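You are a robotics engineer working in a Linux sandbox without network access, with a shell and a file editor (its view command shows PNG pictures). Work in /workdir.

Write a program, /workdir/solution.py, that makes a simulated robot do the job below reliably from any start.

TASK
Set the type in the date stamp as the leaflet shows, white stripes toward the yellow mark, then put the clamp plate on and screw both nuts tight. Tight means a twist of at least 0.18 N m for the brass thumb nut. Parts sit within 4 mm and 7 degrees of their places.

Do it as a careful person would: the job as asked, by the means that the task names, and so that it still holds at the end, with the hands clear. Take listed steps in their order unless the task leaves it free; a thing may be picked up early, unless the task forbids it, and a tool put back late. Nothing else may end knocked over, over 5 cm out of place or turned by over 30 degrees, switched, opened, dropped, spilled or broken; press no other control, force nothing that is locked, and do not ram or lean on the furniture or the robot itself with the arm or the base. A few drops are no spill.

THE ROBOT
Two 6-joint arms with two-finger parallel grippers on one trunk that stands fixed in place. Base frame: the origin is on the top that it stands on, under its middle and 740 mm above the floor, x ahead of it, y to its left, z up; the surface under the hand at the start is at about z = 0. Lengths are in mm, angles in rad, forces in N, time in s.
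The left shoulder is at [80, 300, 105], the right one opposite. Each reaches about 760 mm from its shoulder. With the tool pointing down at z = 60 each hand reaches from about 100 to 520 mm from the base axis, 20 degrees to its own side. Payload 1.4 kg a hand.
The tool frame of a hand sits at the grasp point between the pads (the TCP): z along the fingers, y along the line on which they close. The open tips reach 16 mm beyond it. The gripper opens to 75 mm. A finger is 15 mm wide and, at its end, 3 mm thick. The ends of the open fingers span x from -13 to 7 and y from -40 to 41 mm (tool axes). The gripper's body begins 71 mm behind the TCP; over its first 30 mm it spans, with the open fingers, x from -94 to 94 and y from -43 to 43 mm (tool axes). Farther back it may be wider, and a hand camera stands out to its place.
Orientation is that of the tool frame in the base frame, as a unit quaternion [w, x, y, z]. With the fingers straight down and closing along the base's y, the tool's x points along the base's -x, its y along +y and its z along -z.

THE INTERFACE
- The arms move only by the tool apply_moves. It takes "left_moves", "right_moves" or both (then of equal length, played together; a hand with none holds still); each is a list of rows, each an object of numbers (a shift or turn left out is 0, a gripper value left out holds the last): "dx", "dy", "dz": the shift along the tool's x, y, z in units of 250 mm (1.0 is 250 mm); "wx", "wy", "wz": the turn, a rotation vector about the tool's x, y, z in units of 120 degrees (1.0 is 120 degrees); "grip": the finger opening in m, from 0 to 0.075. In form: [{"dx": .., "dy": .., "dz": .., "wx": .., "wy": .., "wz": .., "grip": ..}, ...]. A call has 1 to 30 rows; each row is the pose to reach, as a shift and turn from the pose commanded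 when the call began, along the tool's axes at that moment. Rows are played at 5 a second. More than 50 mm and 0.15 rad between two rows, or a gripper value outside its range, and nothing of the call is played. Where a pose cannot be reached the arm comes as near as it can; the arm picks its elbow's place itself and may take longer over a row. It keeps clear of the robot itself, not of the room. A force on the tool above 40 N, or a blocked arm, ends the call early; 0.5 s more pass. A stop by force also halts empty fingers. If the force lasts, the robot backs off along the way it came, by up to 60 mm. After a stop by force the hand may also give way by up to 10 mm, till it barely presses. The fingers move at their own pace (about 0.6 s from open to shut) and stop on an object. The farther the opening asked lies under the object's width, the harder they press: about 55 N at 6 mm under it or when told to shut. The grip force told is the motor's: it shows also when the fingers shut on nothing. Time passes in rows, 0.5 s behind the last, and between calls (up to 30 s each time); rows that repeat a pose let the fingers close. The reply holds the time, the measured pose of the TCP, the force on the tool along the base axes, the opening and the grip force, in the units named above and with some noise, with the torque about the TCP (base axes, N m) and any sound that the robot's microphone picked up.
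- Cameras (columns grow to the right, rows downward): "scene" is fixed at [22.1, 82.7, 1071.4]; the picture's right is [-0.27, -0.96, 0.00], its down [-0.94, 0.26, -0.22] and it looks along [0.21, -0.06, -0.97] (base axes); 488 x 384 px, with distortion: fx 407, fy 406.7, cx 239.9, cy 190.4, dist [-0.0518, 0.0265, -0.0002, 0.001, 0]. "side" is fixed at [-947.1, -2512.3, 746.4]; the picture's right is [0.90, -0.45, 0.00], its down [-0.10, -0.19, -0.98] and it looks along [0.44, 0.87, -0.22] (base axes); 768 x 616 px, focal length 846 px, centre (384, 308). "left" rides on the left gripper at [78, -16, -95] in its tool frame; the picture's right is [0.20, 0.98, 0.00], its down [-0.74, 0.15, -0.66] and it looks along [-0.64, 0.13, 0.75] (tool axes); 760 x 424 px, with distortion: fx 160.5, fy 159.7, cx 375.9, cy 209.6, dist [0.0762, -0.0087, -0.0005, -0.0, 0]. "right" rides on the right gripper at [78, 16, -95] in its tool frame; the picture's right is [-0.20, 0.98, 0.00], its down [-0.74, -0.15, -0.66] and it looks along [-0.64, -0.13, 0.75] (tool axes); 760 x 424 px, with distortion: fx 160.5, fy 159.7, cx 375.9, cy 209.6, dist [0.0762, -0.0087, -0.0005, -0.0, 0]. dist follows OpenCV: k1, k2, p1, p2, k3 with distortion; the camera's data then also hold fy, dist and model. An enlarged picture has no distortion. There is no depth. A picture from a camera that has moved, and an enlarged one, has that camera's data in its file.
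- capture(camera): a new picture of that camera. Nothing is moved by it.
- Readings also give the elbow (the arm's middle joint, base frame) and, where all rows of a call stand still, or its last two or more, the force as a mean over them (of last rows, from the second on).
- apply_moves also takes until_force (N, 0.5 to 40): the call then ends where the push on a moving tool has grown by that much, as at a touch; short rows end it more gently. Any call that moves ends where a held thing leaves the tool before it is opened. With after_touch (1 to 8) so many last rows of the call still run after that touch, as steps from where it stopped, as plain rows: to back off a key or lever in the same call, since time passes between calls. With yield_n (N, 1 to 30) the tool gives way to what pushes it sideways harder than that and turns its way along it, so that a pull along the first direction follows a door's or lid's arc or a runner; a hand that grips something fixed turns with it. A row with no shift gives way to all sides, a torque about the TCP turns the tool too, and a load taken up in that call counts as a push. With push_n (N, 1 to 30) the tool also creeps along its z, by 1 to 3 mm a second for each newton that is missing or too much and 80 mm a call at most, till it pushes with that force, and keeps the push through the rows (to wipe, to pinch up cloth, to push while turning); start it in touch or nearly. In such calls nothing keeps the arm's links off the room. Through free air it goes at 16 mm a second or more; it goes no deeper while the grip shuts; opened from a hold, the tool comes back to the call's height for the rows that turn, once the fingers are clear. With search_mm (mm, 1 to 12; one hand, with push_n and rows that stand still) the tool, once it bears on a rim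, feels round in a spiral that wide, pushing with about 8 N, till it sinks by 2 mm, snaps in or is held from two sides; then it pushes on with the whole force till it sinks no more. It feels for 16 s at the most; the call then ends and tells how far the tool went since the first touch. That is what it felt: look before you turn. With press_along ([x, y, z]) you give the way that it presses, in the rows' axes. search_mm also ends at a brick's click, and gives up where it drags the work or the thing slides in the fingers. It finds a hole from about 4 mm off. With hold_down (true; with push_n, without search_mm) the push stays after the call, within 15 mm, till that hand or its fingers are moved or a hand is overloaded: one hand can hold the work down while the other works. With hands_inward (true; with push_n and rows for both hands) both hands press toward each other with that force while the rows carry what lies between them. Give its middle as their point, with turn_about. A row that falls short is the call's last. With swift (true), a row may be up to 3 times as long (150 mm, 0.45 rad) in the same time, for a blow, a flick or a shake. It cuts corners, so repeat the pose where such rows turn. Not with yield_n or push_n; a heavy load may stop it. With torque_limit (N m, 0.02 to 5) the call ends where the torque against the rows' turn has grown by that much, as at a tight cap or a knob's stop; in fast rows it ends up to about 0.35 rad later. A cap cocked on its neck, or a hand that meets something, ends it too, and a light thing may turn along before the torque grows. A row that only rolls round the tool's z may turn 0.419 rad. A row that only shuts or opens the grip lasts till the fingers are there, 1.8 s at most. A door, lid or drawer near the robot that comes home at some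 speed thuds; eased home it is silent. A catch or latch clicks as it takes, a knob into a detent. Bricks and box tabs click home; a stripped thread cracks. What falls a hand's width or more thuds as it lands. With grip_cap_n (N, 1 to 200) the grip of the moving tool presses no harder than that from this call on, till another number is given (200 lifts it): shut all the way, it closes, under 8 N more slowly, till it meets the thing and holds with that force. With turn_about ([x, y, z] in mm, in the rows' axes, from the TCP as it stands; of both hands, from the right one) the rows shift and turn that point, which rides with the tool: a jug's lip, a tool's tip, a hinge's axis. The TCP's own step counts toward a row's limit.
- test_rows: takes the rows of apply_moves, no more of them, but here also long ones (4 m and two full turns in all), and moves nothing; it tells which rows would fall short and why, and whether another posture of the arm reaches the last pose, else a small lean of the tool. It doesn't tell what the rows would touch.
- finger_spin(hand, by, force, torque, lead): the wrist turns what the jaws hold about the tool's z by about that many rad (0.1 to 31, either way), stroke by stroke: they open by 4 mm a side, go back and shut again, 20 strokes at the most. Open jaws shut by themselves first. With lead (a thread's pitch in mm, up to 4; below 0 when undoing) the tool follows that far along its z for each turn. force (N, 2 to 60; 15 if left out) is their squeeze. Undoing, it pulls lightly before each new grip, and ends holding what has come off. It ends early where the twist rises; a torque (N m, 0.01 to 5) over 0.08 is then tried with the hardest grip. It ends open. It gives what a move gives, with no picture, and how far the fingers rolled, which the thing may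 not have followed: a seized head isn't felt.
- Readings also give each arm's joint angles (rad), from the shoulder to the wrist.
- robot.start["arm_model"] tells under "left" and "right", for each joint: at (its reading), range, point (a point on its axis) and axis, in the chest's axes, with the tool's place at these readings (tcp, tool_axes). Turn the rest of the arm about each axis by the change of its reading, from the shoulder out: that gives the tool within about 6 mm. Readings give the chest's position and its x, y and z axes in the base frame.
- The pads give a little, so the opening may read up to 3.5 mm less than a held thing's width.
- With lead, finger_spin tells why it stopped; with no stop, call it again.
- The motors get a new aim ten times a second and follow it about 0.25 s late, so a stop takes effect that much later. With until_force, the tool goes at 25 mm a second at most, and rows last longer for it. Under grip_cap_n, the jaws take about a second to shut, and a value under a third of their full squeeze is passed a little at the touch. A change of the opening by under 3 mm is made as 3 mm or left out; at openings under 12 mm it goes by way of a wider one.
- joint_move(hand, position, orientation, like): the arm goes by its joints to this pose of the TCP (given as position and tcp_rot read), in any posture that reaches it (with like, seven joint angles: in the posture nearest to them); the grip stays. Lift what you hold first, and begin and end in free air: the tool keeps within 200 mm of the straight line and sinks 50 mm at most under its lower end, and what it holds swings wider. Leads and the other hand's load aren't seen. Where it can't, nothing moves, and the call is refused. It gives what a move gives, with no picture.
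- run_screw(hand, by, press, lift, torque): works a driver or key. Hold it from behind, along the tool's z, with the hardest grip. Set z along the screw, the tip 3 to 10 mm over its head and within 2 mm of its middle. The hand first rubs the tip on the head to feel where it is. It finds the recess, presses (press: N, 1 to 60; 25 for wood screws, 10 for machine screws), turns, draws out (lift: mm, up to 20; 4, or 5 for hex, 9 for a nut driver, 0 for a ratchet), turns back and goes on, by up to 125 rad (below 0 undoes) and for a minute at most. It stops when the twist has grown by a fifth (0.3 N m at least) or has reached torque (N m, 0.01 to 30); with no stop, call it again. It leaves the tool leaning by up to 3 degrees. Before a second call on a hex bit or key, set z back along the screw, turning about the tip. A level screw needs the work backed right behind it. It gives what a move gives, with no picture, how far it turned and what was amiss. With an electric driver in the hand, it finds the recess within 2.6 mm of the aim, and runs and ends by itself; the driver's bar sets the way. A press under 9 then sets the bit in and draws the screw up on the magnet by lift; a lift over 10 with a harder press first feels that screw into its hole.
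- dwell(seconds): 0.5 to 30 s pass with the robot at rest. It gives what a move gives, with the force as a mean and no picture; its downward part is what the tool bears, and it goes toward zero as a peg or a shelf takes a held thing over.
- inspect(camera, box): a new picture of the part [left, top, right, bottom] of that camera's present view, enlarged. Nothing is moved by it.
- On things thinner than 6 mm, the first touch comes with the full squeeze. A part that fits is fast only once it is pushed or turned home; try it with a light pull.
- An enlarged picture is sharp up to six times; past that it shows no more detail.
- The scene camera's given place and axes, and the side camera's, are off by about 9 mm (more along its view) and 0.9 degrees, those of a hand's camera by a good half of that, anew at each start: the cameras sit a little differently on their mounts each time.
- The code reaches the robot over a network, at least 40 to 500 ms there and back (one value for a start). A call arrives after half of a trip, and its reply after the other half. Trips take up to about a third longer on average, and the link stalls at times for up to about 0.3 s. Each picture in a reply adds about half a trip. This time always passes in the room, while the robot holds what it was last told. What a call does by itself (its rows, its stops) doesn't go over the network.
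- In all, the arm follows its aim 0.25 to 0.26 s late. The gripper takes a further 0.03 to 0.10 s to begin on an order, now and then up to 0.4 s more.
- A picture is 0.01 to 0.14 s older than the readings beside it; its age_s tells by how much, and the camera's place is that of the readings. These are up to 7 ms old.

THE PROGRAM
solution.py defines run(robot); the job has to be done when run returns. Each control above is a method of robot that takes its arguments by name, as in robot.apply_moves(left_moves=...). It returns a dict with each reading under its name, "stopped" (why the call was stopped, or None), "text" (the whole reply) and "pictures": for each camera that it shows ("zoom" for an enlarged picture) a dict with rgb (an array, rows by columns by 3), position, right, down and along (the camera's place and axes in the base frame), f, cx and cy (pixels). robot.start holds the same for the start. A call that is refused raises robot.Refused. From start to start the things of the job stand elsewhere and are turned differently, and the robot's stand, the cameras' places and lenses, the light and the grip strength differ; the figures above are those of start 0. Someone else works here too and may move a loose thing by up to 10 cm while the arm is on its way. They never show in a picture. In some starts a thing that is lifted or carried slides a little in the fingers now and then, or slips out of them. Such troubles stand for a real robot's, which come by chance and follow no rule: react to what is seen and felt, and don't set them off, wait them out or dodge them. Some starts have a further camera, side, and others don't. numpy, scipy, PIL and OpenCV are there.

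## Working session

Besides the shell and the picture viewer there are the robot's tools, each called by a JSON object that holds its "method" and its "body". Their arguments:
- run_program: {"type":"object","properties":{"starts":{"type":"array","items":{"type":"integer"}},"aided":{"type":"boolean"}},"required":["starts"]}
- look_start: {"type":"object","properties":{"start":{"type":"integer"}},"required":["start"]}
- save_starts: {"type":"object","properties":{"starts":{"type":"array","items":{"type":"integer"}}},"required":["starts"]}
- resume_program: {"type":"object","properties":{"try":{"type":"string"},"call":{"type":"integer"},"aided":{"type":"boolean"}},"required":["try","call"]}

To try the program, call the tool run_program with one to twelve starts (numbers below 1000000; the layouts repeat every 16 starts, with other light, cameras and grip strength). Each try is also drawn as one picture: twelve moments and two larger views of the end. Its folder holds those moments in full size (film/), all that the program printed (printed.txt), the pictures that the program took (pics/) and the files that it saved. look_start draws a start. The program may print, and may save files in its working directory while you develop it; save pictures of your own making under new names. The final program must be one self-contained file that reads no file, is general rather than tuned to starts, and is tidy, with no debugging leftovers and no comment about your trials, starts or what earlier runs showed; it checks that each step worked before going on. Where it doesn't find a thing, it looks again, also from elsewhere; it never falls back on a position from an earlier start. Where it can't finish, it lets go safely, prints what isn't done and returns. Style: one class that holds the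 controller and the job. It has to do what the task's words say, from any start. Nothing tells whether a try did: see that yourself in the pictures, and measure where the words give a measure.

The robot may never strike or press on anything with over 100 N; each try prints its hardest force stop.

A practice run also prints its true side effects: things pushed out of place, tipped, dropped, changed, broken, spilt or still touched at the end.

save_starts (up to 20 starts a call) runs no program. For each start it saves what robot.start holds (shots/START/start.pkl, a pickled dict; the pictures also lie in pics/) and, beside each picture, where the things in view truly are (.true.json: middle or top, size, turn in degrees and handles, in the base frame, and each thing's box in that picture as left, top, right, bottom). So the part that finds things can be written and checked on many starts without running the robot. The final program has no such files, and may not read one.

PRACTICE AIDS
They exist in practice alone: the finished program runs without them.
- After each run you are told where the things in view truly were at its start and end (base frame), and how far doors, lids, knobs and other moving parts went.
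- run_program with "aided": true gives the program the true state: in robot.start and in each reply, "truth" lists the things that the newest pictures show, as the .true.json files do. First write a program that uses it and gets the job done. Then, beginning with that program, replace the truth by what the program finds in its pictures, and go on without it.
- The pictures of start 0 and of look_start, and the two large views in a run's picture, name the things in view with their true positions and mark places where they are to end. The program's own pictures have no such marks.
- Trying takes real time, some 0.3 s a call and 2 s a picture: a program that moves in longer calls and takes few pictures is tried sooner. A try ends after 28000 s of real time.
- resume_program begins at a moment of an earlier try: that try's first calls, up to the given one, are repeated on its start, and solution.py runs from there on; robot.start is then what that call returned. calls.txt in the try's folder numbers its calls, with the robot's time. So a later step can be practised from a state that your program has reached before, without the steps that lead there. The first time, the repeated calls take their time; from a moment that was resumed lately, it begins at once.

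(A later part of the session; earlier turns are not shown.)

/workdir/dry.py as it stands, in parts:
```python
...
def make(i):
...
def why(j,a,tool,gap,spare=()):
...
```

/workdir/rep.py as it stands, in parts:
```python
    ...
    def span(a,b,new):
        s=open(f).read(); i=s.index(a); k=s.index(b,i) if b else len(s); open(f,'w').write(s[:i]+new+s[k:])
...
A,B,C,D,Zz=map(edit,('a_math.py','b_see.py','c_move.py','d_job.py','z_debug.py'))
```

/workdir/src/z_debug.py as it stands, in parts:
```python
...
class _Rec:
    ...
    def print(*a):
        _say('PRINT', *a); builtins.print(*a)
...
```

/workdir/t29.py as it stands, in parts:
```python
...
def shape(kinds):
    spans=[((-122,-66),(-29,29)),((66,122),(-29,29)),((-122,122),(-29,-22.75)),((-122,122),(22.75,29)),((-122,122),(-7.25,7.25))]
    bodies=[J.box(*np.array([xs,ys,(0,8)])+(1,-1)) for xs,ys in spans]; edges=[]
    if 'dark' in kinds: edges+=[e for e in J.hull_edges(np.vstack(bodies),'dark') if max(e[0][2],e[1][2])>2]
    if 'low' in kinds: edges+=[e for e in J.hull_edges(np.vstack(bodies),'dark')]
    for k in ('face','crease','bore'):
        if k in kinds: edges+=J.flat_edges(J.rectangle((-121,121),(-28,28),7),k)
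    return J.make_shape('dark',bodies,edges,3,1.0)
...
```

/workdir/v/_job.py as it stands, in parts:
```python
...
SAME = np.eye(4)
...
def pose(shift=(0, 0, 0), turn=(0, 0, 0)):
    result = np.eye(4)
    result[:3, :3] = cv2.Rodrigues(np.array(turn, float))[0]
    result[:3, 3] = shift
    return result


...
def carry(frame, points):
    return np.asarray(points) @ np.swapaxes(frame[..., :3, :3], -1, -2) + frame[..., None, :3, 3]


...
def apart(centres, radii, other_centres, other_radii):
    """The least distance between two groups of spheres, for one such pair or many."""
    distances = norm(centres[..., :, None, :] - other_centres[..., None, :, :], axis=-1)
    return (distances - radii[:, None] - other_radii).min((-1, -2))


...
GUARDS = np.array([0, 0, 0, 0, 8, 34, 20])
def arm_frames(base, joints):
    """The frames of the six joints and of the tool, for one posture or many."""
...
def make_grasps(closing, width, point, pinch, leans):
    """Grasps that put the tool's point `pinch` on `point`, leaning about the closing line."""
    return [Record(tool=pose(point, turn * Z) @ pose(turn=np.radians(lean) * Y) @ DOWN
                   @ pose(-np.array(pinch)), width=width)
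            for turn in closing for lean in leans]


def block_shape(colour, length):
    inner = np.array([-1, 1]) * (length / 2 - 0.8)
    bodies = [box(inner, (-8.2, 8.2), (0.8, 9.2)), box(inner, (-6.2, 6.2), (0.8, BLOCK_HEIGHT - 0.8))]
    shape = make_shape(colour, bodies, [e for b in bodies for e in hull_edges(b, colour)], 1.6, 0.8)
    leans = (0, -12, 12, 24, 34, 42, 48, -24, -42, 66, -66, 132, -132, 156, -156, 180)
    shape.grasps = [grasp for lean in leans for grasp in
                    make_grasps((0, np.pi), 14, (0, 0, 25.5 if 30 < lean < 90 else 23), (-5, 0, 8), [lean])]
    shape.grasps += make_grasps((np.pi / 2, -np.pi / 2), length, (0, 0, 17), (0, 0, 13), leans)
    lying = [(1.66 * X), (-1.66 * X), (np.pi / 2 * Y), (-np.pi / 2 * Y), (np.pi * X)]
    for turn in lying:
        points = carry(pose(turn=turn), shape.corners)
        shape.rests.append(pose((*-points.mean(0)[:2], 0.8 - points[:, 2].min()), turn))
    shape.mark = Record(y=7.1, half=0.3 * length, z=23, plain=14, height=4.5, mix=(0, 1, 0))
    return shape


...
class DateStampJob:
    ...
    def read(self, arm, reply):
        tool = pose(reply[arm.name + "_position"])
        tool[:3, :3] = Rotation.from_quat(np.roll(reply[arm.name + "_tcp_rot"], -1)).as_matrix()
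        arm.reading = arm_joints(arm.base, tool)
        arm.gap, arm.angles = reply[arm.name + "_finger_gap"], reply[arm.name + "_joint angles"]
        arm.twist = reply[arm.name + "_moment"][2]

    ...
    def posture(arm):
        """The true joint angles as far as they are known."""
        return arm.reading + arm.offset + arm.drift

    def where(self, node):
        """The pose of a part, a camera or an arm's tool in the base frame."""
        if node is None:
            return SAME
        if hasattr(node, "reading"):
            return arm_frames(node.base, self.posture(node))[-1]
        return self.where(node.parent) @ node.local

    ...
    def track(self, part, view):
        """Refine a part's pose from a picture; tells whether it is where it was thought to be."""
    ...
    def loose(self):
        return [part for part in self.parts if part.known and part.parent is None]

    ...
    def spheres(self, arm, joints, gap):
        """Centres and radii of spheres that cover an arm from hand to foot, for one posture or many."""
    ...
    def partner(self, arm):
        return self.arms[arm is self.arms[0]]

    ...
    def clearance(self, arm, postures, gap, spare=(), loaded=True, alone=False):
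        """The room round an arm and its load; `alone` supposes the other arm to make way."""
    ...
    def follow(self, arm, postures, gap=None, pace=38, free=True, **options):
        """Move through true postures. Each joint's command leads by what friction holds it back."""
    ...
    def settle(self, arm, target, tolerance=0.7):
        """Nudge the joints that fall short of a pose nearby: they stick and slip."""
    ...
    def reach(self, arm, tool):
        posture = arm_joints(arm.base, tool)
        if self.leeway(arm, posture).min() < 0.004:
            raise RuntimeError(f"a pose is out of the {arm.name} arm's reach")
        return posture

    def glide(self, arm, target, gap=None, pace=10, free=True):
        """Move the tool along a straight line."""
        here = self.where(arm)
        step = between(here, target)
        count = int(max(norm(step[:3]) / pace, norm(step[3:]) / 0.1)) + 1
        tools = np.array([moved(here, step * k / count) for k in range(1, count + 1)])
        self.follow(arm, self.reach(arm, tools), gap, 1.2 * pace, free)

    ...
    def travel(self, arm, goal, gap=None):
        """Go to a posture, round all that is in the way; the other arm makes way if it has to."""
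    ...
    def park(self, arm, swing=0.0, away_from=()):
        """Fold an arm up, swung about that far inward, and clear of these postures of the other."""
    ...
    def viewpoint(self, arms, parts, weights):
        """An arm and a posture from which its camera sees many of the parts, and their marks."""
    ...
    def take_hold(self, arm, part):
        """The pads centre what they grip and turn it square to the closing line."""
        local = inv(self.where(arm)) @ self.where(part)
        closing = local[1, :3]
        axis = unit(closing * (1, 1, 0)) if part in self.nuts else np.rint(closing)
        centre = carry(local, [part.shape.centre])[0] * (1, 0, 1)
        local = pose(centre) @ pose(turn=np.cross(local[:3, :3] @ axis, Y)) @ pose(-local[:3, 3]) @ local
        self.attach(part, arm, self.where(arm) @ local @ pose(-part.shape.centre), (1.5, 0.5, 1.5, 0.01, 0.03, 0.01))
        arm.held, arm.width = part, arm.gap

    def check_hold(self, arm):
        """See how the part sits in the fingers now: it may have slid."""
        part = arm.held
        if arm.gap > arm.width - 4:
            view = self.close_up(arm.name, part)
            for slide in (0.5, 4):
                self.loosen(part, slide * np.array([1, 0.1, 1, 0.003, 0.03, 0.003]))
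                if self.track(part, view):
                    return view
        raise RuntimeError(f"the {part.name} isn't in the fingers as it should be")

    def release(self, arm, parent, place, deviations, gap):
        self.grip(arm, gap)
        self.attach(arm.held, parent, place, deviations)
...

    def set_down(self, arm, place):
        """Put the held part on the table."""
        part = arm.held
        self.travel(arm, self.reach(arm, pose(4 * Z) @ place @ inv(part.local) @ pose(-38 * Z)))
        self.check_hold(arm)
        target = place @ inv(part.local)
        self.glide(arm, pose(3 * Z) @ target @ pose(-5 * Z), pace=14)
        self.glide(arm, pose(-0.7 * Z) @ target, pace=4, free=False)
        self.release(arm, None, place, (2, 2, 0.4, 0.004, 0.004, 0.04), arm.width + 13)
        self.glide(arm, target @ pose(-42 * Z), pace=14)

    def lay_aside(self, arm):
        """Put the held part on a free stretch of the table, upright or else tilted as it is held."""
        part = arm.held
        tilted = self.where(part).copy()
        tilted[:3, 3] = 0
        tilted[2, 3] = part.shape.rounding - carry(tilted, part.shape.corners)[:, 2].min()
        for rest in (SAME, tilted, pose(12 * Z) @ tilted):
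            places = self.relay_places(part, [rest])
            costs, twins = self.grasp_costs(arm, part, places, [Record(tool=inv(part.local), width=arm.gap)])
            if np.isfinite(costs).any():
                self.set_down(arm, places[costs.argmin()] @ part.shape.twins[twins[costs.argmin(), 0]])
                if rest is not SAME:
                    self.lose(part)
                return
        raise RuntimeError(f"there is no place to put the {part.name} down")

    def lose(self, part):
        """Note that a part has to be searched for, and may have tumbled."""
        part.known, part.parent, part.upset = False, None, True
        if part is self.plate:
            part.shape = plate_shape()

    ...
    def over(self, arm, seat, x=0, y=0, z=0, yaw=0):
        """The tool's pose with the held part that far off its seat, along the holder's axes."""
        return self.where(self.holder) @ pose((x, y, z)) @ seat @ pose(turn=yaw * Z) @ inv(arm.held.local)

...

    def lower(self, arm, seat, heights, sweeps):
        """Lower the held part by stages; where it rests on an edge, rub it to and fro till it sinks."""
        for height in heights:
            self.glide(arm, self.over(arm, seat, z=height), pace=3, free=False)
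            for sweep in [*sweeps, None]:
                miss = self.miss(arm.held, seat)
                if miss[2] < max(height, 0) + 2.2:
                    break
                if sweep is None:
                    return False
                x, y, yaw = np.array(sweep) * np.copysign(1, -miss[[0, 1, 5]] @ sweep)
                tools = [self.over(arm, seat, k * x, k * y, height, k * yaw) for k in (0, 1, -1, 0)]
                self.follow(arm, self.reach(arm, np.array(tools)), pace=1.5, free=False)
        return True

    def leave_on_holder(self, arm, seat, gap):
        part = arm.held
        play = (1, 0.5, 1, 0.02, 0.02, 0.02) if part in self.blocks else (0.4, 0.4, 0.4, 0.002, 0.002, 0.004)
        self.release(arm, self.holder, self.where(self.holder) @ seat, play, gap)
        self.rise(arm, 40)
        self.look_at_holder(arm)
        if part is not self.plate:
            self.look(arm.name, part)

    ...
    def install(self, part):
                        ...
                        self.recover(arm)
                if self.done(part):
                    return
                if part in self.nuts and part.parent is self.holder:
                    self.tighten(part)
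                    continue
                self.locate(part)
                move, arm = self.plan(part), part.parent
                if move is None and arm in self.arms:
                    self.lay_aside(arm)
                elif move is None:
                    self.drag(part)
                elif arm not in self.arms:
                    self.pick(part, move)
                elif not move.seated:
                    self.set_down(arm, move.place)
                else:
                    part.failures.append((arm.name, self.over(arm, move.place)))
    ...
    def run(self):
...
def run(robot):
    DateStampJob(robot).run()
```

```bash
cd /workdir; cat src/z_debug.py; cat build.py; cat rep.py; cat tr.sh; ls hooks; ls runs | tail -20
```

```text
# ======================= DEBUG TAIL (not part of the final program) =======================
import pickle as _pk, time as _time, os as _os, traceback as _tb
np.set_printoptions(precision=2, suppress=True, linewidth=200)
_TR = []


class _Rec:
    def __init__(s, robot):
        s._r, s.start, s.Refused, s.log, s.t = robot, robot.start, robot.Refused, [], 0

    def __getattr__(s, name):
        def f(**kw):
            try:
                r = getattr(s._r, name)(**kw)
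            except s._r.Refused as e:
                s.log.append((name, kw, {'refused': str(e)})); _say('REFUSED', name, e); raise
            s.log.append((name, kw, {k: (v if k != 'pictures' else {n: {a: b for a, b in p.items() if a != 'rgb'} for n, p in v.items()}) for k, v in r.items()}))
            s.t = r.get('t', s.t)
            extra = [l for l in r['text'].split('\n') if not l.startswith(('left_', 'right_', 'chest', 't:', 'left joints', 'right joints')) and 'of its own' not in l]
            if extra or r['stopped']: _say('  REPLY', name, extra)
            return r
        return f


def _say(*a):
    r = _STATE.get('rec')
    line = ('%4d p%-3d %6.1f ' % (len(r.log), sum(e[0] == 'inspect' for e in r.log), r.t) if r else '') + ' '.join(str(x) for x in a)
    with open('trace.txt', 'a') as f: f.write(line + '\n')


_STATE = {}


def _p6(M):
    return np.r_[M[:3, 3], np.degrees(Rotation.from_matrix(M[:3, :3]).as_rotvec())].round(1)


def _instrument():
    C = DateStampJob
    def wrap(name, after=None, before=None):
        orig = getattr(C, name)
        def f(self, *a, **k):
            if before: before(self, *a, **k)
            r = orig(self, *a, **k)
            if after: after(self, r, *a, **k)
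            return r
        setattr(C, name, f)
    def after_fit(self, fit, part, view, expected, spread):
        n = sum(e[0] == 'inspect' for e in self.robot.log)
        if fit is None:
            _say('    fit', part.name, view.name, None); return
        d = between(expected, fit.seen)
        _say('    fit', part.name, view.name, 'sup %.2f share %.2f surp %.1f' % (fit.support, fit.share, fit.surprise), np.r_[d[:3], np.degrees(d[3:])].round(1))
        _STATE.setdefault('fits', []).append((n, part.name, fit.outline.pixel.astype(np.float32), self.convincing(fit)))
    wrap('fit', after_fit)
    wrap('identify', lambda s, r, v, b, c: _say('   identify', c, b.spot.round(), r and r.name, r and _p6(s.where(r)), r and r.facing))
    wrap('look', lambda s, r, n, p: _say('   look', n, p.name, r, _p6(p.local), 'facing', getattr(p, 'facing', 0)))
    wrap('plan', lambda s, r, p: _say(' plan', p.name, r and ({'seated': r.seated, 'place': _p6(r.place)} if hasattr(r, 'place') else (r.arm.name, _p6(r.tool), r.width))))
    wrap('follow', lambda s, r, arm, ps, *a, **k: _say('    follow', arm.name, _p6(s.where(arm))[:3], 'err', (s.where(arm) - arm_frames(arm.base, ps[-1])[-1])[:3, 3].round(1), 'mrad', (1e3 * (s.posture(arm) - ps[-1])).round(), arm.rising, 'gap', arm.gap, 'F', s.robot.log[-1][2].get(arm.name + '_contact_force'), 'M', arm.twist))
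    wrap('settle', lambda s, r, arm, t, *a, **k: _say('    settle', arm.name, between(s.where(arm), t)[:3].round(1), np.degrees(between(s.where(arm), t)[3:]).round(1), 'lag', (1e3 * (arm.reading - arm.command)).round()))
    wrap('turn_nut', lambda s, r, arm, nut, t, p: _say('   TURN', r, len(t), 'twist', arm.twist, nut.idle_twists[-3:], 'z', nut.local[2, 3].round(1)))
    wrap('register', lambda s, r, n: _say('   register', n, [np.degrees(a.offset).round(1) for a in s.arms if a.name == n], (s.cameras[n].local - s.cameras[n].parent.mount)[:3, 3].round(1)))
    wrap('fills', lambda s, r, b, v: _say('   fills', b.name, r))
    wrap('follow_holder', lambda s, r, n, sh: _say('   holder', n, r, _p6(s.holder.local)))
    wrap('grip', lambda s, r, arm, g: _say('    grip', arm.name, g, arm.gap))
    wrap('miss', lambda s, r, p, seat: norm(r[3:]) < 0.2 and _say('   miss', p.name, np.r_[r[:3], np.degrees(r[3:])].round(2)))
    wrap('check_hold', lambda s, r, arm: _say('   hold', _p6(inv(arm.held.local))))
    wrap('find_leaflet', lambda s, r, v: _say(' leaflet', r, _p6(s.where(s.cameras['scene']) @ s.leaflet.seen)))
    for name in [n for n in ('search', 'visit', 'pick', 'set_down', 'insert_block', 'recover', 'park', 'discover', 'fit_plate', 'start_nut', 'tighten', 'drag', 'set_type', 'lay_aside', 'roam') if hasattr(C, n)]:
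        wrap(name, before=lambda s, *a, _n=name, **k: _say(' >', _n, *[getattr(x, 'name', x) for x in a if isinstance(x, (str, float, int)) or hasattr(x, 'name')]))
    def checkpoint(self, part):
        n = len(self.robot.log) + _STATE.get('base', 0)
        _say('INSTALL', part.name, 'call', n, 'offsets', [np.degrees(a.offset).round(1) for a in self.arms])
        _pk.dump({k: v for k, v in vars(self).items() if k != 'robot'}, open('ck_%d.pkl' % n, 'wb'))
    wrap('install', before=checkpoint)


def _ck(job):
    _pk.dump({k: v for k, v in vars(job).items() if k != 'robot'}, open('ck_%d.pkl' % (len(job.robot.log) + _STATE.get('base', 0)), 'wb'))


def run(robot):
    global print
    import builtins
    def print(*a):
        _say('PRINT', *a); builtins.print(*a)
    rec = _STATE['rec'] = _Rec(robot)
    _instrument()
    t0 = _time.time()
    try:
        if _RESUME:
            job = DateStampJob.__new__(DateStampJob); vars(job).update(_pk.load(open(_RESUME, 'rb'))); job.robot = rec
            _STATE['base'] = int(_RESUME.split('_')[-1].split('.')[0])
            for p in job.parts:
                p.shape = (block_shape(p.shape.colour, BLOCK_LENGTHS[p.name.split()[1]]) if 'block' in p.name else nut_shape() if 'nut' in p.name else plate_shape(p.parent is job.holder) if 'plate' in p.name else holder_shape())
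            fresh = _Rec(robot); fresh.start = _pk.load(open('/workdir/shots/0/start.pkl', 'rb'))
            for p, q in zip(job.parts, DateStampJob(fresh).parts): p.places = q.places
            DateStampJob.survey = lambda s: None
            for a in job.arms: a.lag = JOINT_LAG.copy()
        else:
            job = DateStampJob(rec)
        _HOOK(job)
    except Exception:
        _say(_tb.format_exc()); print(_tb.format_exc()[-600:])
    finally:
        _say('END', [(p.name, p.known, getattr(p.parent, 'name', None), _p6(job.where(p))) for p in job.parts])
        _pk.dump((rec.log, _STATE.get('fits')), open('log.pkl', 'wb'))
        builtins.print('sim %.0f s, wall %.0f s, %d calls' % (rec.t, _time.time() - t0, len(rec.log)))
import sys,glob
# python3 build.py [final | debug [resume.pkl] [hook.py]]
src=''.join(open(f).read() for f in sorted(glob.glob('/workdir/src/[a-y]_*.py')))
if sys.argv[1:2]!=['final']:
    res=[a for a in sys.argv[1:] if a.endswith('.pkl')]; hook=[a for a in sys.argv[1:] if a.endswith('.py')]
    src+=open('/workdir/src/z_debug.py').read()+'\n\n_RESUME = %r\n'%('/workdir/'+res[0] if res else None)
    src+=open(hook[0]).read() if hook else 'def _HOOK(job): job.run()\n'
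compile(src,'solution.py','exec'); open('/workdir/solution.py','w').write(src); print(len(src.split('\n')),'lines')
def edit(f):
    f='/workdir/src/'+f
    def rep(a,b,n=1):
        s=open(f).read(); assert s.count(a)>=1,('missing',a); assert n==0 or s.count(a)==n,('count',s.count(a),a); open(f,'w').write(s.replace(a,b))
    def span(a,b,new):
        s=open(f).read(); i=s.index(a); k=s.index(b,i) if b else len(s); open(f,'w').write(s[:i]+new+s[k:])
    rep.span=span
    return rep
A,B,C,D,Zz=map(edit,('a_math.py','b_see.py','c_move.py','d_job.py','z_debug.py'))
#!/bin/bash
# tr.sh run [from [to]] : compact trace
awk -v a=${2:-0} -v b=${3:-99999} '$1+0>=a && $1+0<=b' runs/$1/trace.txt | grep -v "^  File\|^    \S\|^ *[~^]\| END " | sed -E -e 's/follow (.)[a-z]* /\1 /' -e 's/mrad.*gap/gap/' -e 's/ +/ /g' -e 's/ block//' | cut -c1-${W:-170}
h1.py
h2.py
h20.py
h21.py
h22.py
h3.py
h4.py
h5.py
h6.py
h7.py
h8.py
026_start35
026_start39
026_start40
026_start45
027_start49
027_start51
027_start55
027_start61
028_start0
029_start7
030_start55
031_start0
032_start64
032_start66
032_start68
032_start69
032_start70
032_start72
032_start73
032_start76
```

```bash
cd /workdir; for r in 032_start66 032_start68; do grep -n "PRINT" runs/$r/trace.txt | cut -c1-150; done; n=$(grep "wasn't gripped" runs/032_start66/trace.txt | head -1 | awk '{print $1}'); W=150 ./tr.sh 032_start66 $((n-9)) $((n+1))
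```

```text
500: 248 p115  265.1 PRINT Trouble: the blue year block wasn't gripped as planned.
962: 541 p182  834.5 PRINT The type is set and both nuts are tight.
317: 150 p83   183.7 PRINT Trouble: the red word block wasn't gripped as planned.
632: 308 p130  412.1 PRINT Trouble: the clamp plate isn't where it was.
724: 359 p149  484.5 PRINT Trouble: the nut 1 isn't in the fingers as it should be.
734: 362 p151  487.1 PRINT Trouble: the nut 1 isn't in the fingers as it should be.
744: 365 p153  489.6 PRINT Trouble: the nut 1 isn't in the fingers as it should be.
754: 368 p155  492.1 PRINT Trouble: the nut 1 isn't in the fingers as it should be.
777: 381 p159  513.4 PRINT Trouble: nut 1 didn't take the thread.
801: 396 p163  539.9 PRINT Trouble: nut 1 didn't take the thread.
947: 506 p183  810.6 PRINT Trouble: the nut 2 isn't where it was.
1004: 543 p208  848.5 PRINT Trouble: the nut 2 isn't in the fingers as it should be.
1015: 547 p210  852.9 PRINT Trouble: the nut 2 isn't in the fingers as it should be.
1025: 550 p212  855.6 PRINT Trouble: the nut 2 isn't in the fingers as it should be.
1035: 553 p214  858.1 PRINT Trouble: the nut 2 isn't in the fingers as it should be.
1045: 556 p216  860.6 PRINT Trouble: the nut 2 isn't in the fingers as it should be.
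1055: 559 p218  863.2 PRINT Trouble: the nut 2 isn't in the fingers as it should be.
1065: 562 p220  865.6 PRINT Trouble: the nut 2 isn't in the fingers as it should be.
1075: 565 p222  868.3 PRINT Trouble: the nut 2 isn't in the fingers as it should be.
1076: 565 p222  868.3 PRINT Giving up: the nut 2 isn't in its place.
1100: 574 p223  891.9 PRINT Not done: nut 2.
 239 p113 249.2 fit blue month left sup 0.75 share 0.25 surp 0.9 [-0.8 0.1 -0.3 -0. -0.5 -0.3]
 239 p113 249.2 look left blue month True [-15.2 -14.9 19.7 -0. -0.5 -0.3] facing 1.0
 239 p113 249.2 miss blue month [-0.72 0.09 -0.29 -0.04 -0.48 -0.34]
 239 p113 249.2 INSTALL blue year call 239 offsets [array([ 0.4, -0.1, 0.4, 1.9, 0.2, -0.6]), array([-0.2, 0.6, 0. , 2.6, -1.1, -0.6])]
 239 p113 249.2 plan blue year ('left', array([ 6.6, -0. , 29.8, -179. , 0. , 18.8]), 14)
 239 p113 249.2 > pick blue year
 241 p113 256.9 l [529.2 334.5 71.8] err [-0.7 -0.4 1.2] gap 30.2 F [-12.4, 0.0, -3.6] M -0.11
 242 p114 256.9 fit blue year left sup 0.98 share 1.00 surp 1.4 [ 1.6 0.5 -1.8 0.5 -0. 3.1]
 242 p114 256.9 fit blue year left sup 0.66 share 1.00 surp 3.1 [ 2.7 -0.4 2.3 -3.3 0.3 0.9]
 242 p114 256.9 fit blue year left sup 0.66 share 1.00 surp 3.1 [-2.7 0.4 2.3 3.3 -0.3 0.9]
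 242 p114 256.9 identify blue [541. 350. 12.] blue year [ 541.5 345.1 -0.3 -0.1 0.1 -139.7] 2.0
 242 p114 256.9 look left blue year True [ 541.5 345.1 -0.3 -0.1 0.1 -139.7] facing 2.0
 243 p114 258.7 l [532.3 336.7 55.3] err [-0.1 -0.5 -0.5] gap 30.2 F [-1.0, -2.1, 1.3] M 0.07
 244 p115 258.7 fit blue year left sup 0.98 share 1.00 surp 0.9 [ 0.3 0.2 -0.2 0.3 -0.1 2.7]
 244 p115 258.7 fit blue year left sup 0.68 share 1.00 surp 2.5 [ 1.6 -0.6 1.5 -3.1 0.1 0.7]
 244 p115 258.7 fit blue year left sup 0.68 share 1.00 surp 2.5 [-1.6 0.6 1.5 3.1 -0.1 0.7]
 244 p115 258.7 identify blue [542. 348. 12.] blue year [ 541.6 345.1 -0.3 -0.1 0.2 -139.7] 2.0
 244 p115 258.7 look left blue year True [ 541.6 345.1 -0.3 -0.1 0.2 -139.7] facing 2.0
 244 p115 258.7 settle left [-0.8 0.2 0.6] [-0.2 -0.2 -0.2] lag [ -3. -13. -6. 7. -11. -3.]
 245 p115 260.4 l [536.6 338.3 39.4] err [ 1.4 -1.2 1.1] gap 30.2 F [6.0, 1.1, 0.9] M 0.02
 246 p115 262.0 l [536.7 340.1 28.2] err [ 0.1 -0.7 -1.2] gap 30.2 F [7.5, -0.3, 1.8] M 0.04
 246 p115 262.0 settle left [-0.6 0.6 -1.1] [-0.1 0. -0.1] lag [ -4. -13. -2. 2. -9. -8.]
 247 p115 263.1 grip left 0 16.6
 248 p115 265.1 grip left 30 30.2
 248 p115 265.1 PRINT Trouble: the blue year wasn't gripped as planned.
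 248 p115 265.1 > recover left
 249 p115 266.5 grip left 36.2 36.4
```

```bash
cd /workdir; cat dry.py; cat dryall.sh
```

```text
from off import *
from scipy.spatial.transform import Rotation
J=load('abcd')
class Kin:
    class Refused(Exception): pass
    def __init__(s,start): s.start=start; s.r={k:v for k,v in start.items() if k!='pictures'}; s.r['text']=''; s.r['stopped']=None; s.t=0; s.cmd={}
    def put(s,h,M):
        s.cmd[h]=M; s.r[h+'_position']=M[:3,3]; s.r[h+'_tcp_rot']=np.roll(Rotation.from_matrix(M[:3,:3]).as_quat(),1)
    def joint_move(s,hand,position,orientation,like):
        M=J.pose(position); M[:3,:3]=Rotation.from_quat(np.roll(orientation,-1)).as_matrix(); s.put(hand,M); s.t+=1; return s.r
    def apply_moves(s,left_moves=None,right_moves=None,**k):
        h='left' if left_moves else 'right'; rows=left_moves or right_moves; M0=s.cmd[h]; last=M0
        for r in rows:
            M=J.moved(M0,np.array([r[a] for a in('dx','dy','dz','wx','wy','wz')])*np.repeat([250,np.radians(120)],3)); d=J.between(last,M); last=M
            assert np.linalg.norm(d[:3])<50 and np.linalg.norm(d[3:])<.15,d
            if 'grip' in r: s.r[h+'_finger_gap']=r['grip']*1000 or s.width
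        s.put(h,M); s.t+=.7+.2*len(rows); return s.r
def make(i):
    s=pickle.load(open(f'shots/{i}/start.pkl','rb')); R=Kin(s); j=J.DateStampJob(R); tr=truth(i); nuts=iter(j.nuts)
    for a in j.arms: a.lag*=0
    for t in tr:
        M=J.pose(t['centre'][:2]+[0],np.radians(t['yaw'])*J.Z); n=t['name']
        if 'leaflet' in n: j.leaflet=J.Record(score=1,seen=np.linalg.inv(j.where(j.cameras['scene']))@M); continue
        p=next(nuts) if 'nut' in n else j.holder if 'holder' in n else [p for p in j.parts if p.name==n][0]
        j.attach(p,None,M,[1]*6); p.facing=2
    for p in j.parts:
        if not p.known: print('  (not in truth)',p.name); j.attach(p,None,J.pose((300,100,0)),[1]*6); p.facing=2
    j.map_room(); j.look=j.follow_holder=j.fills=lambda *a:True; j.settle=lambda *a:None; j.check_hold=lambda a:None; j.close_up=lambda *a:None
    tn=j.turn_nut; gl=j.glide
    def turn(arm,nut,tools,press): tn(arm,nut,tools,press); j.moves.append('%s%d/%d'%(arm.name[0],len(tools),np.degrees(np.arccos(-tools[0][2,2].clip(-1,1))))); nut.local[2,3]=38 if nut.parent is j.holder else nut.local[2,3]; j.pull=nut.parent is not j.holder; R.width=26; return True
    ri=j.rise
    def rise(arm,h):
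        if h>6: ri(arm,h)
    j.turn_nut=turn; j.rise=rise
    dr=j.drag
    def drag(p):
        tips=[]; g=j.glide
        def gl2(a,t,*x,**k): tips.append((a,t)); g(a,t,*x,**k)
        j.glide=gl2
        try: dr(p)
        finally: j.glide=g
        d=(tips[-1][1]-tips[0][1])[:3,3]*(1,1,0); p.local=J.pose(d)@p.local; p.known=True; j.moves.append('DRAG:%s%d %s'%(tips[0][0].name[0],np.degrees(np.arccos(-tips[0][1][2,2])),d.round()))
    j.drag=drag
    pick=j.pick; j.moves=[]
    def pk(part,g): R.width=g.width; j.moves.append(part.name.replace(' block','')[0:7].replace(' ','')+':'+g.arm.name[0]+'%d'%np.degrees(np.arccos(-(j.where(part)@g.tool)[2,2].clip(-1,1)))); pick(part,g)
    j.pick=pk; return j,R
def why(j,a,tool,gap,spare=()):
    q=J.arm_joints(a.base,tool); lw=j.leeway(a,q)
    if lw<-0.5: return 'unreachable'
    c,r=j.spheres(a,q,gap); c,r=c[:-2],r[:-2]; out=[]
    obs=dict(j.fixtures); obs.update({"body%d"%k:b for k,b in enumerate(j.body)})
    for p in j.parts:
        if p not in spare:
            for k,s in enumerate(p.shape.solids): obs[p.name+str(k)]=(s@np.linalg.inv(j.where(p)),2)
    obs['floor']=(np.array([[0,0,1,0.]]),0)
    for n,(pl,m) in obs.items():
        d=(np.c_[c,np.ones(len(c))]@pl.T).max(1)-m-r
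        if d.min()<3: out.append('%s %.1f (sphere %d)'%(n,d.min(),d.argmin()))
    return 'leeway %.2f'%lw,out
if __name__=='__main__':
  for i in map(int,sys.argv[1:]) if sys.argv[1:] else range(16):
    t0=time.time(); j,R=make(i)
    try:
        for a in j.arms: j.park(a)
        for a in j.arms*2: st=j.viewpoint([a],j.loose(),np.ones(len(j.loose()))); j.travel(a,st.posture,75); j.park(a)
        j.survey=lambda:None; j.run()
    except RuntimeError as e: print('FAIL',e)
    print(i,'sim %.0f cpu %.0f'%(R.t,time.time()-t0),len(j.moves),' '.join(j.moves),flush=True)
(python3 dry.py 0 1 2 3 4 5 6 7 > d1.txt 2>&1 &  python3 dry.py 8 9 10 11 12 13 14 15 > d2.txt 2>&1; wait); cat d1.txt d2.txt | uniq -c | cut -c5-330
```

```bash
cd /workdir; grep "PRINT" runs/032_start70/trace.txt | cut -c1-150; n=$(grep "doesn't go into" runs/032_start70/trace.txt | head -1 | awk '{print $1}'); W=150 ./tr.sh 032_start70 $((n-16)) $((n+1))
```

```text
  68 p54    45.3 PRINT Trouble: the red day block isn't where it was.
 192 p107  170.4 PRINT Trouble: the red word block isn't where it was.
 327 p157  295.8 PRINT Trouble: the left arm stopped short (None).
 336 p159  304.1 PRINT Trouble: the left arm stopped short (None).
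 348 p161  321.8 PRINT Trouble: the right arm stopped short (None).
 358 p163  336.1 PRINT Trouble: the left arm stopped short (None).
 405 p173  397.4 PRINT Trouble: the blue word block doesn't go into its slot.
 462 p190  458.3 PRINT Trouble: the nut 1 isn't in the fingers as it should be.
 480 p194  485.8 PRINT Trouble: nut 1 didn't take the thread.
 485 p196  493.4 PRINT Trouble: the holder isn't where it was.
 630 p228  772.9 PRINT Trouble: nut 2 isn't seen on its stud.
 644 p231  800.3 PRINT Trouble: nut 2 isn't seen on its stud.
 666 p235  848.3 PRINT Trouble: nut 2 isn't seen on its stud.
 680 p238  875.3 PRINT Trouble: nut 2 isn't seen on its stud.
 694 p241  902.1 PRINT Trouble: nut 2 isn't seen on its stud.
 708 p244  929.1 PRINT Trouble: nut 2 isn't seen on its stud.
 735 p249  971.8 PRINT The type is set and both nuts are tight.
 389 p169 372.6 l [236.9 219.6 72.8] err [-0. 0.2 -0.1] gap 13.1 F [-0.4, 0.3, -2.9] M 0.02
 390 p170 372.6 fit blue word left sup 1.00 share 0.48 surp 0.1 [ 0. -0.1 0. 0.1 0.1 -0. ]
 390 p170 372.6 hold [ 5.1 0.2 30.8 179.9 0. 0.4]
 390 p170 372.6 > recover left
 391 p170 373.8 l [236.6 219.5 90. ] err [-0.4 0.3 -0. ] gap 13.1 F [-0.1, -0.6, -2.6] M -0.01
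 391 p170 373.8 > recover right
 391 p170 373.8 plan blue word {'seated': np.True_, 'place': array([ 41.5, -15. , 20. , 0. , 0. , 0. ])}
 391 p170 373.8 > insert_block left
 392 p170 376.2 l [202.6 47.5 95.1] err [-0.5 -1.3 -0. ] gap 13.1 F [1.5, -0.1, 2.8] M -0.04
 393 p171 376.2 fit holder left sup 0.96 share 0.57 surp 0.2 [ 0.8 0.8 0.3 0.1 -0.1 -0.2]
 393 p171 376.2 holder left True [ 251.6 75.4 0.3 -0.1 0.1 -135.8]
 394 p172 376.2 fit blue word left sup 1.00 share 0.48 surp 0.1 [-0. -0.1 -0. 0. 0. 0. ]
 394 p172 376.2 hold [ 5. 0.2 30.7 179.9 0. 0.4]
 395 p172 377.9 l [202. 48.8 77.4] err [-1.1 0.1 0.3] gap 13.1 F [-0.6, -0.1, 1.5] M 0.05
 395 p172 377.9 miss blue word [ 7.76 -0.88 26.29 -0.07 -0.01 -0.03]
 396 p172 379.2 l [208.1 53.8 63.9] err [-0. 0.2 -0.2] gap 13.1 F [-1.0, -1.0, 1.1] M 0.05
 397 p173 379.2 fit holder left sup 1.00 share 0.46 surp 0.8 [-1.2 0.2 0.1 0. -0.1 0.2]
 397 p173 379.2 holder left True [ 251.8 75.5 0.3 -0.1 0.1 -135.9]
 400 p173 381.8 settle left [-0.2 0.4 1.1] [-0.1 -0.1 -0.1] lag [ 4. 6. 10. -5. -9. 9.]
 401 p173 383.2 l [208.3 52.7 60.1] err [ 0.1 -1. 4.5] gap 13.1 F [2.1, -2.9, 7.4] M 0.02
 401 p173 383.2 miss blue word [ 0.69 0.91 9.01 0.23 -0.06 -0.14]
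 402 p173 387.6 l [209.8 50.6 60.2] err [ 1.5 -3. 4.7] gap 13.1 F [3.1, -2.3, 4.6] M 0.0
 402 p173 387.6 miss blue word [ 1.04 3.67 9.16 0.74 -0.02 -0.24]
 403 p173 391.4 l [210.7 51.2 60. ] err [ 2.5 -2.5 4.4] gap 13.1 F [0.7, -1.9, 6.3] M 0.03
 403 p173 391.4 miss blue word [-0.09 3.87 8.88 0.79 0.08 0.23]
 405 p173 397.4 l [211.7 50.8 60.3] err [ 3.5 -2.8 4.7] gap 13.1 F [0.4, -2.5, 3.6] M 0.09
 405 p173 397.4 miss blue word [-0.36 4.95 9.17 1.02 -0.26 0.48]
 405 p173 397.4 PRINT Trouble: the blue word doesn't go into its slot.
 405 p173 397.4 > recover left
 406 p173 398.6 l [212. 52.4 88.5] err [ 0.3 1.6 -1.5] gap 13.1 F [-0.5, -0.5, -2.1] M 0.05
 406 p173 398.6 > recover right
 406 p173 398.6 plan blue word {'seated': np.True_, 'place': array([ 41.5, -15. , 20. , 0. , 0. , 0. ])}
 406 p173 398.6 > insert_block left
```

```bash
cd /workdir; cat > e3.py <<'EOF'
from rep import *
A('''    leans = (0, -12, 12, 24, 34, 42, 48, -24, -42, 66, -66, 132, -132, 156, -156, 180)
    shape.grasps = [grasp for lean in leans for grasp in
                    make_grasps((0, np.pi), 14, (0, 0, 25.5 if 30 < lean < 90 else 23), (-5, 0, 8), [lean])]
    shape.grasps += make_grasps((np.pi / 2, -np.pi / 2), length, (0, 0, 17), (0, 0, 13), leans)
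''','''    leans, from_below = (0, -12, 12, 24, 34, 42, 48, -24, -42, 66, -66), (132, -132, 156, -156, 180)
    for lean in leans:    # the fingertips stay above the foot
        height = 23.5 + 4.5 * abs(np.sin(np.radians(lean)))
        shape.grasps += make_grasps((0, np.pi), 14, (0, 0, height), (-5, 0, 8), [lean])
    shape.grasps += make_grasps((0, np.pi), 18, (0, 0, 5), (-5, 0, 8), from_below)
    shape.grasps += make_grasps((np.pi / 2, -np.pi / 2), length, (0, 0, 17), (0, 0, 13), leans + from_below)
''')
D('''        arm.held, arm.width = part, arm.gap
''','''        arm.held, arm.width, arm.doubts = part, arm.gap, 0
''')
D('''                if self.track(part, view):
                    return view
        raise RuntimeError(f"the {part.name} isn't in the fingers as it should be")
''','''                if self.track(part, view):
                    arm.doubts = 0
                    return
        arm.doubts += 1
        raise RuntimeError(f"the {part.name} isn't in the fingers as it should be")
''')
D('''    def set_down(self, arm, place):
''','''    def set_down(self, arm, place, check=True):
''')
D('''pose(-38 * Z)))
        self.check_hold(arm)
        target = place''','''pose(-38 * Z)))
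        if check:
            self.check_hold(arm)
        target = place''')
D('''                self.set_down(arm, places[costs.argmin()] @ part.shape.twins[twins[costs.argmin(), 0]])
                if rest is not SAME:
                    self.lose(part)
                return
''','''                best = costs.argmin()
                self.set_down(arm, places[best] @ part.shape.twins[twins[best, 0]], check=False)
                return self.lose(part)
''')
D('''                if move is None and arm in self.arms:
''','''                if arm in self.arms and (move is None or arm.doubts > 1):
''')
D.span('''    def lower(self, arm, seat, heights, sweeps):''','''    def leave_on_holder''','''    def lower(self, arm, seat, heights, sweeps):
        """Lower the held part by stages; where it rests on an edge, rub it to and fro till it sinks."""
        for height in heights:
            self.glide(arm, self.over(arm, seat, z=height), pace=3, free=False)
            for sweep in [*sweeps, None]:
                miss = self.miss(arm.held, seat)
                if miss[2] < max(height, 0) + 2.2:
                    break
                if sweep is None:
                    return False
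                if norm(miss[:2]) > 1.5:
                    self.glide(arm, self.over(arm, seat, *miss[:2], miss[2] + 3), pace=3, free=False)
                    self.settle(arm, self.over(arm, seat, z=miss[2] + 3))
                x, y, yaw = np.array(sweep) * np.copysign(1, -miss[[0, 1, 5]] @ sweep)
                tools = [self.over(arm, seat, k * x, k * y, height, k * yaw) for k in (0, 1, -1, 0)]
                self.follow(arm, self.reach(arm, np.array(tools)), pace=1.5, free=False)
        return True

''')
EOF
python3 e3.py; python3 build.py; python3 dry.py 3
```

```text
2025 lines
Trouble: the left arm stopped short.
Trouble: there is no room to take the nut 2.
Trouble: there is no room to take the nut 2.
The type is set and both nuts are tight.
3 sim 482 cpu 17 24 redday:l0 redmon:r24 redmon:l0 redyea:l24 redyea:l0 redwor:r42 redwor:l0 blueda:l0 bluemo:r12 bluemo:l0 DRAG:l40 [-31.  74.  -0.] blueye:l42 blueye:l0 bluewo:l12 clampp:r20 nut1:r0 r27/0 l35/0 nut2:l0 nut2:l0 nut2:l0 nut2:l12 l27/11 l36/0
```

```bash
cd /workdir; cat > t30.py <<'EOF'
from dry import *
import traceback
np.set_printoptions(precision=2,suppress=True,linewidth=160)
j,R=make(3)
pl=j.play
def play(arm,cmds,*a,**k):
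    try: return pl(arm,cmds,*a,**k)
    except RuntimeError:
        print('reading',arm.reading,'\n',np.array(cmds)[::3]); traceback.print_stack(limit=6); raise
j.play=play
pk=j.pick
def pick(part,g):
    try: pk(part,g)
    except RuntimeError as e:
        print(e, g.arm.name, j.where(part)[:3,3], why(j,g.arm,j.where(part)@g.tool,40,[part]), j.clearance(g.arm,j.reach(g.arm,j.where(part)@g.tool),40,[part]), j.clearance(g.arm,j.reach(g.arm,j.where(part)@g.tool),40,[part],alone=True), j.posture(j.partner(g.arm)), j.where(j.partner(g.arm))[:3,3]); raise
j.pick=pick
for a in j.arms: j.park(a)
for a in j.arms*2: st=j.viewpoint([a],j.loose(),np.ones(len(j.loose()))); j.travel(a,st.posture,75); j.park(a)
j.survey=lambda:None; j.run()
EOF
python3 t30.py
```

```text
reading [ 1.51 -0.1  -0.53  3.65 -0.19  1.94] 
 [[-0.9   0.27 -0.05  1.25 -0.    1.95]
 [-0.78  0.09 -0.13  1.23 -0.01  1.98]
 [-0.67 -0.08 -0.21  1.2  -0.01  2.01]
 [-0.56 -0.23 -0.28  1.17 -0.01  2.03]
 [-0.62 -0.21 -0.25  1.21 -0.03  1.78]
 [-0.7  -0.16 -0.21  1.26 -0.07  1.41]
 [-0.78 -0.12 -0.17  1.32 -0.1   1.03]
 [-0.87 -0.08 -0.13  1.37 -0.13  0.65]
 [-0.95 -0.04 -0.09  1.43 -0.16  0.26]
 [-1.04  0.01 -0.05  1.49 -0.2  -0.12]
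 [-1.15 -0.13 -0.17  1.49 -0.12 -0.3 ]
 [-1.3  -0.32 -0.33  1.49 -0.02 -0.56]
 [-1.44 -0.5  -0.48  1.49  0.07 -0.8 ]
 [-1.56 -0.66 -0.61  1.49  0.15 -1.02]
 [-1.64 -0.76 -0.7   1.49  0.21 -1.15]
 [-1.63 -0.54 -0.63  1.46  0.17 -1.32]
 [-1.62 -0.32 -0.56  1.43  0.13 -1.48]
 [-1.61 -0.11 -0.5   1.39  0.09 -1.65]
 [-1.6   0.11 -0.43  1.36  0.06 -1.81]
 [-1.59  0.33 -0.36  1.33  0.02 -1.97]
 [-1.6   0.51 -0.39  1.32  0.   -1.94]]
the left arm stopped short left [  -7. -152.    0.] ('leeway 0.30', ['floor 3.0 (sphere 0)']) 2.437123902037797 2.999999999999943 [ 0.75 -0.35  0.32  1.25  0.   -0.  ] [ 216.44 -154.26  179.58]
Trouble: the left arm stopped short.
there is no room to take the nut 2 left [  -7. -152.    0.] ('leeway 0.33', ['floor 3.0 (sphere 17)']) -16.992055950431208 2.9999999999999982 [ 0.15 -0.35  0.32  1.25 -0.    0.  ] [ 271.4  -268.05  179.58]
Trouble: there is no room to take the nut 2.
there is no room to take the nut 2 left [  -7. -152.    0.] ('leeway 0.29', ['floor 3.0 (sphere 17)']) -17.268129266435608 -8.196238635421068 [ 0.9  -0.35 -0.35  1.3   0.   -0.  ] [ 216.43 -102.88  384.75]
Trouble: there is no room to take the nut 2.
The type is set and both nuts are tight.  File "/workdir/dry.py", line 45, in pk
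    def pk(part,g): R.width=g.width; j.moves.append(part.name.replace(' block','')[0:7].replace(' ','')+':'+g.arm.name[0]+'%d'%np.degrees(np.arccos(-(j.where(part)@g.tool)[2,2].clip(-1,1)))); pick(part,g)
  File "/workdir/v/_job.py", line 1508, in pick
    self.approach(part, grasp, gap)
  File "/workdir/v/_job.py", line 1481, in approach
    self.travel(arm, self.reach(arm, self.where(part) @ grasp.tool @ back), gap)
  File "/workdir/v/_job.py", line 1242, in travel
    self.follow(arm, path, gap)
  File "/workdir/v/_job.py", line 1167, in follow
    arrived = self.play(arm, self.subdivide(arm, commands, 47, 0.142)[1:], gap, **options)
  File "/workdir/t30.py", line 9, in play
    print('reading',arm.reading,'\n',np.array(cmds)[::3]); traceback.print_stack(limit=6); raise
```

```bash
cd /workdir; cat > e3.py <<'EOF'
from rep import *
C('''        room = apart(centres[..., hand, :], radii[hand], centres[..., -7:, :], radii[-7:] + GUARDS)
''','''        room = apart(centres[..., hand, :], radii[hand], centres[..., -7:, :], radii[-7:] + GUARDS)
        wrist = carry(inv(arm_frames(arm.base, postures - arm.offset)[0]), centres[..., -15:-14, :])
        room = np.minimum(room, wrist[..., 0, 0] - 60)
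''')
EOF
python3 e3.py; python3 - <<'EOF'
import re
s=open('/workdir/t30.py').read()
s=s.replace("; raise\nj.pick=pick","""
        q=j.reach(g.arm,j.where(part)@g.tool); c,r=j.spheres(g.arm,q,40); o=j.partner(g.arm); oc,orr=j.spheres(o,j.posture(o),o.gap); d=np.linalg.norm(c[:,None]-oc,axis=2)-r[:,None]-orr
        k=np.dstack(np.unravel_index(np.argsort(d.ravel())[:4],d.shape))[0]; print([(a-len(r),b-len(r),d[a,b].round()) for a,b in k.tolist()], q); raise
j.pick=pick""")
open('/workdir/t30.py','w').write(s)
EOF
python3 t30.py
```

```text
The type is set and both nuts are tight.
```

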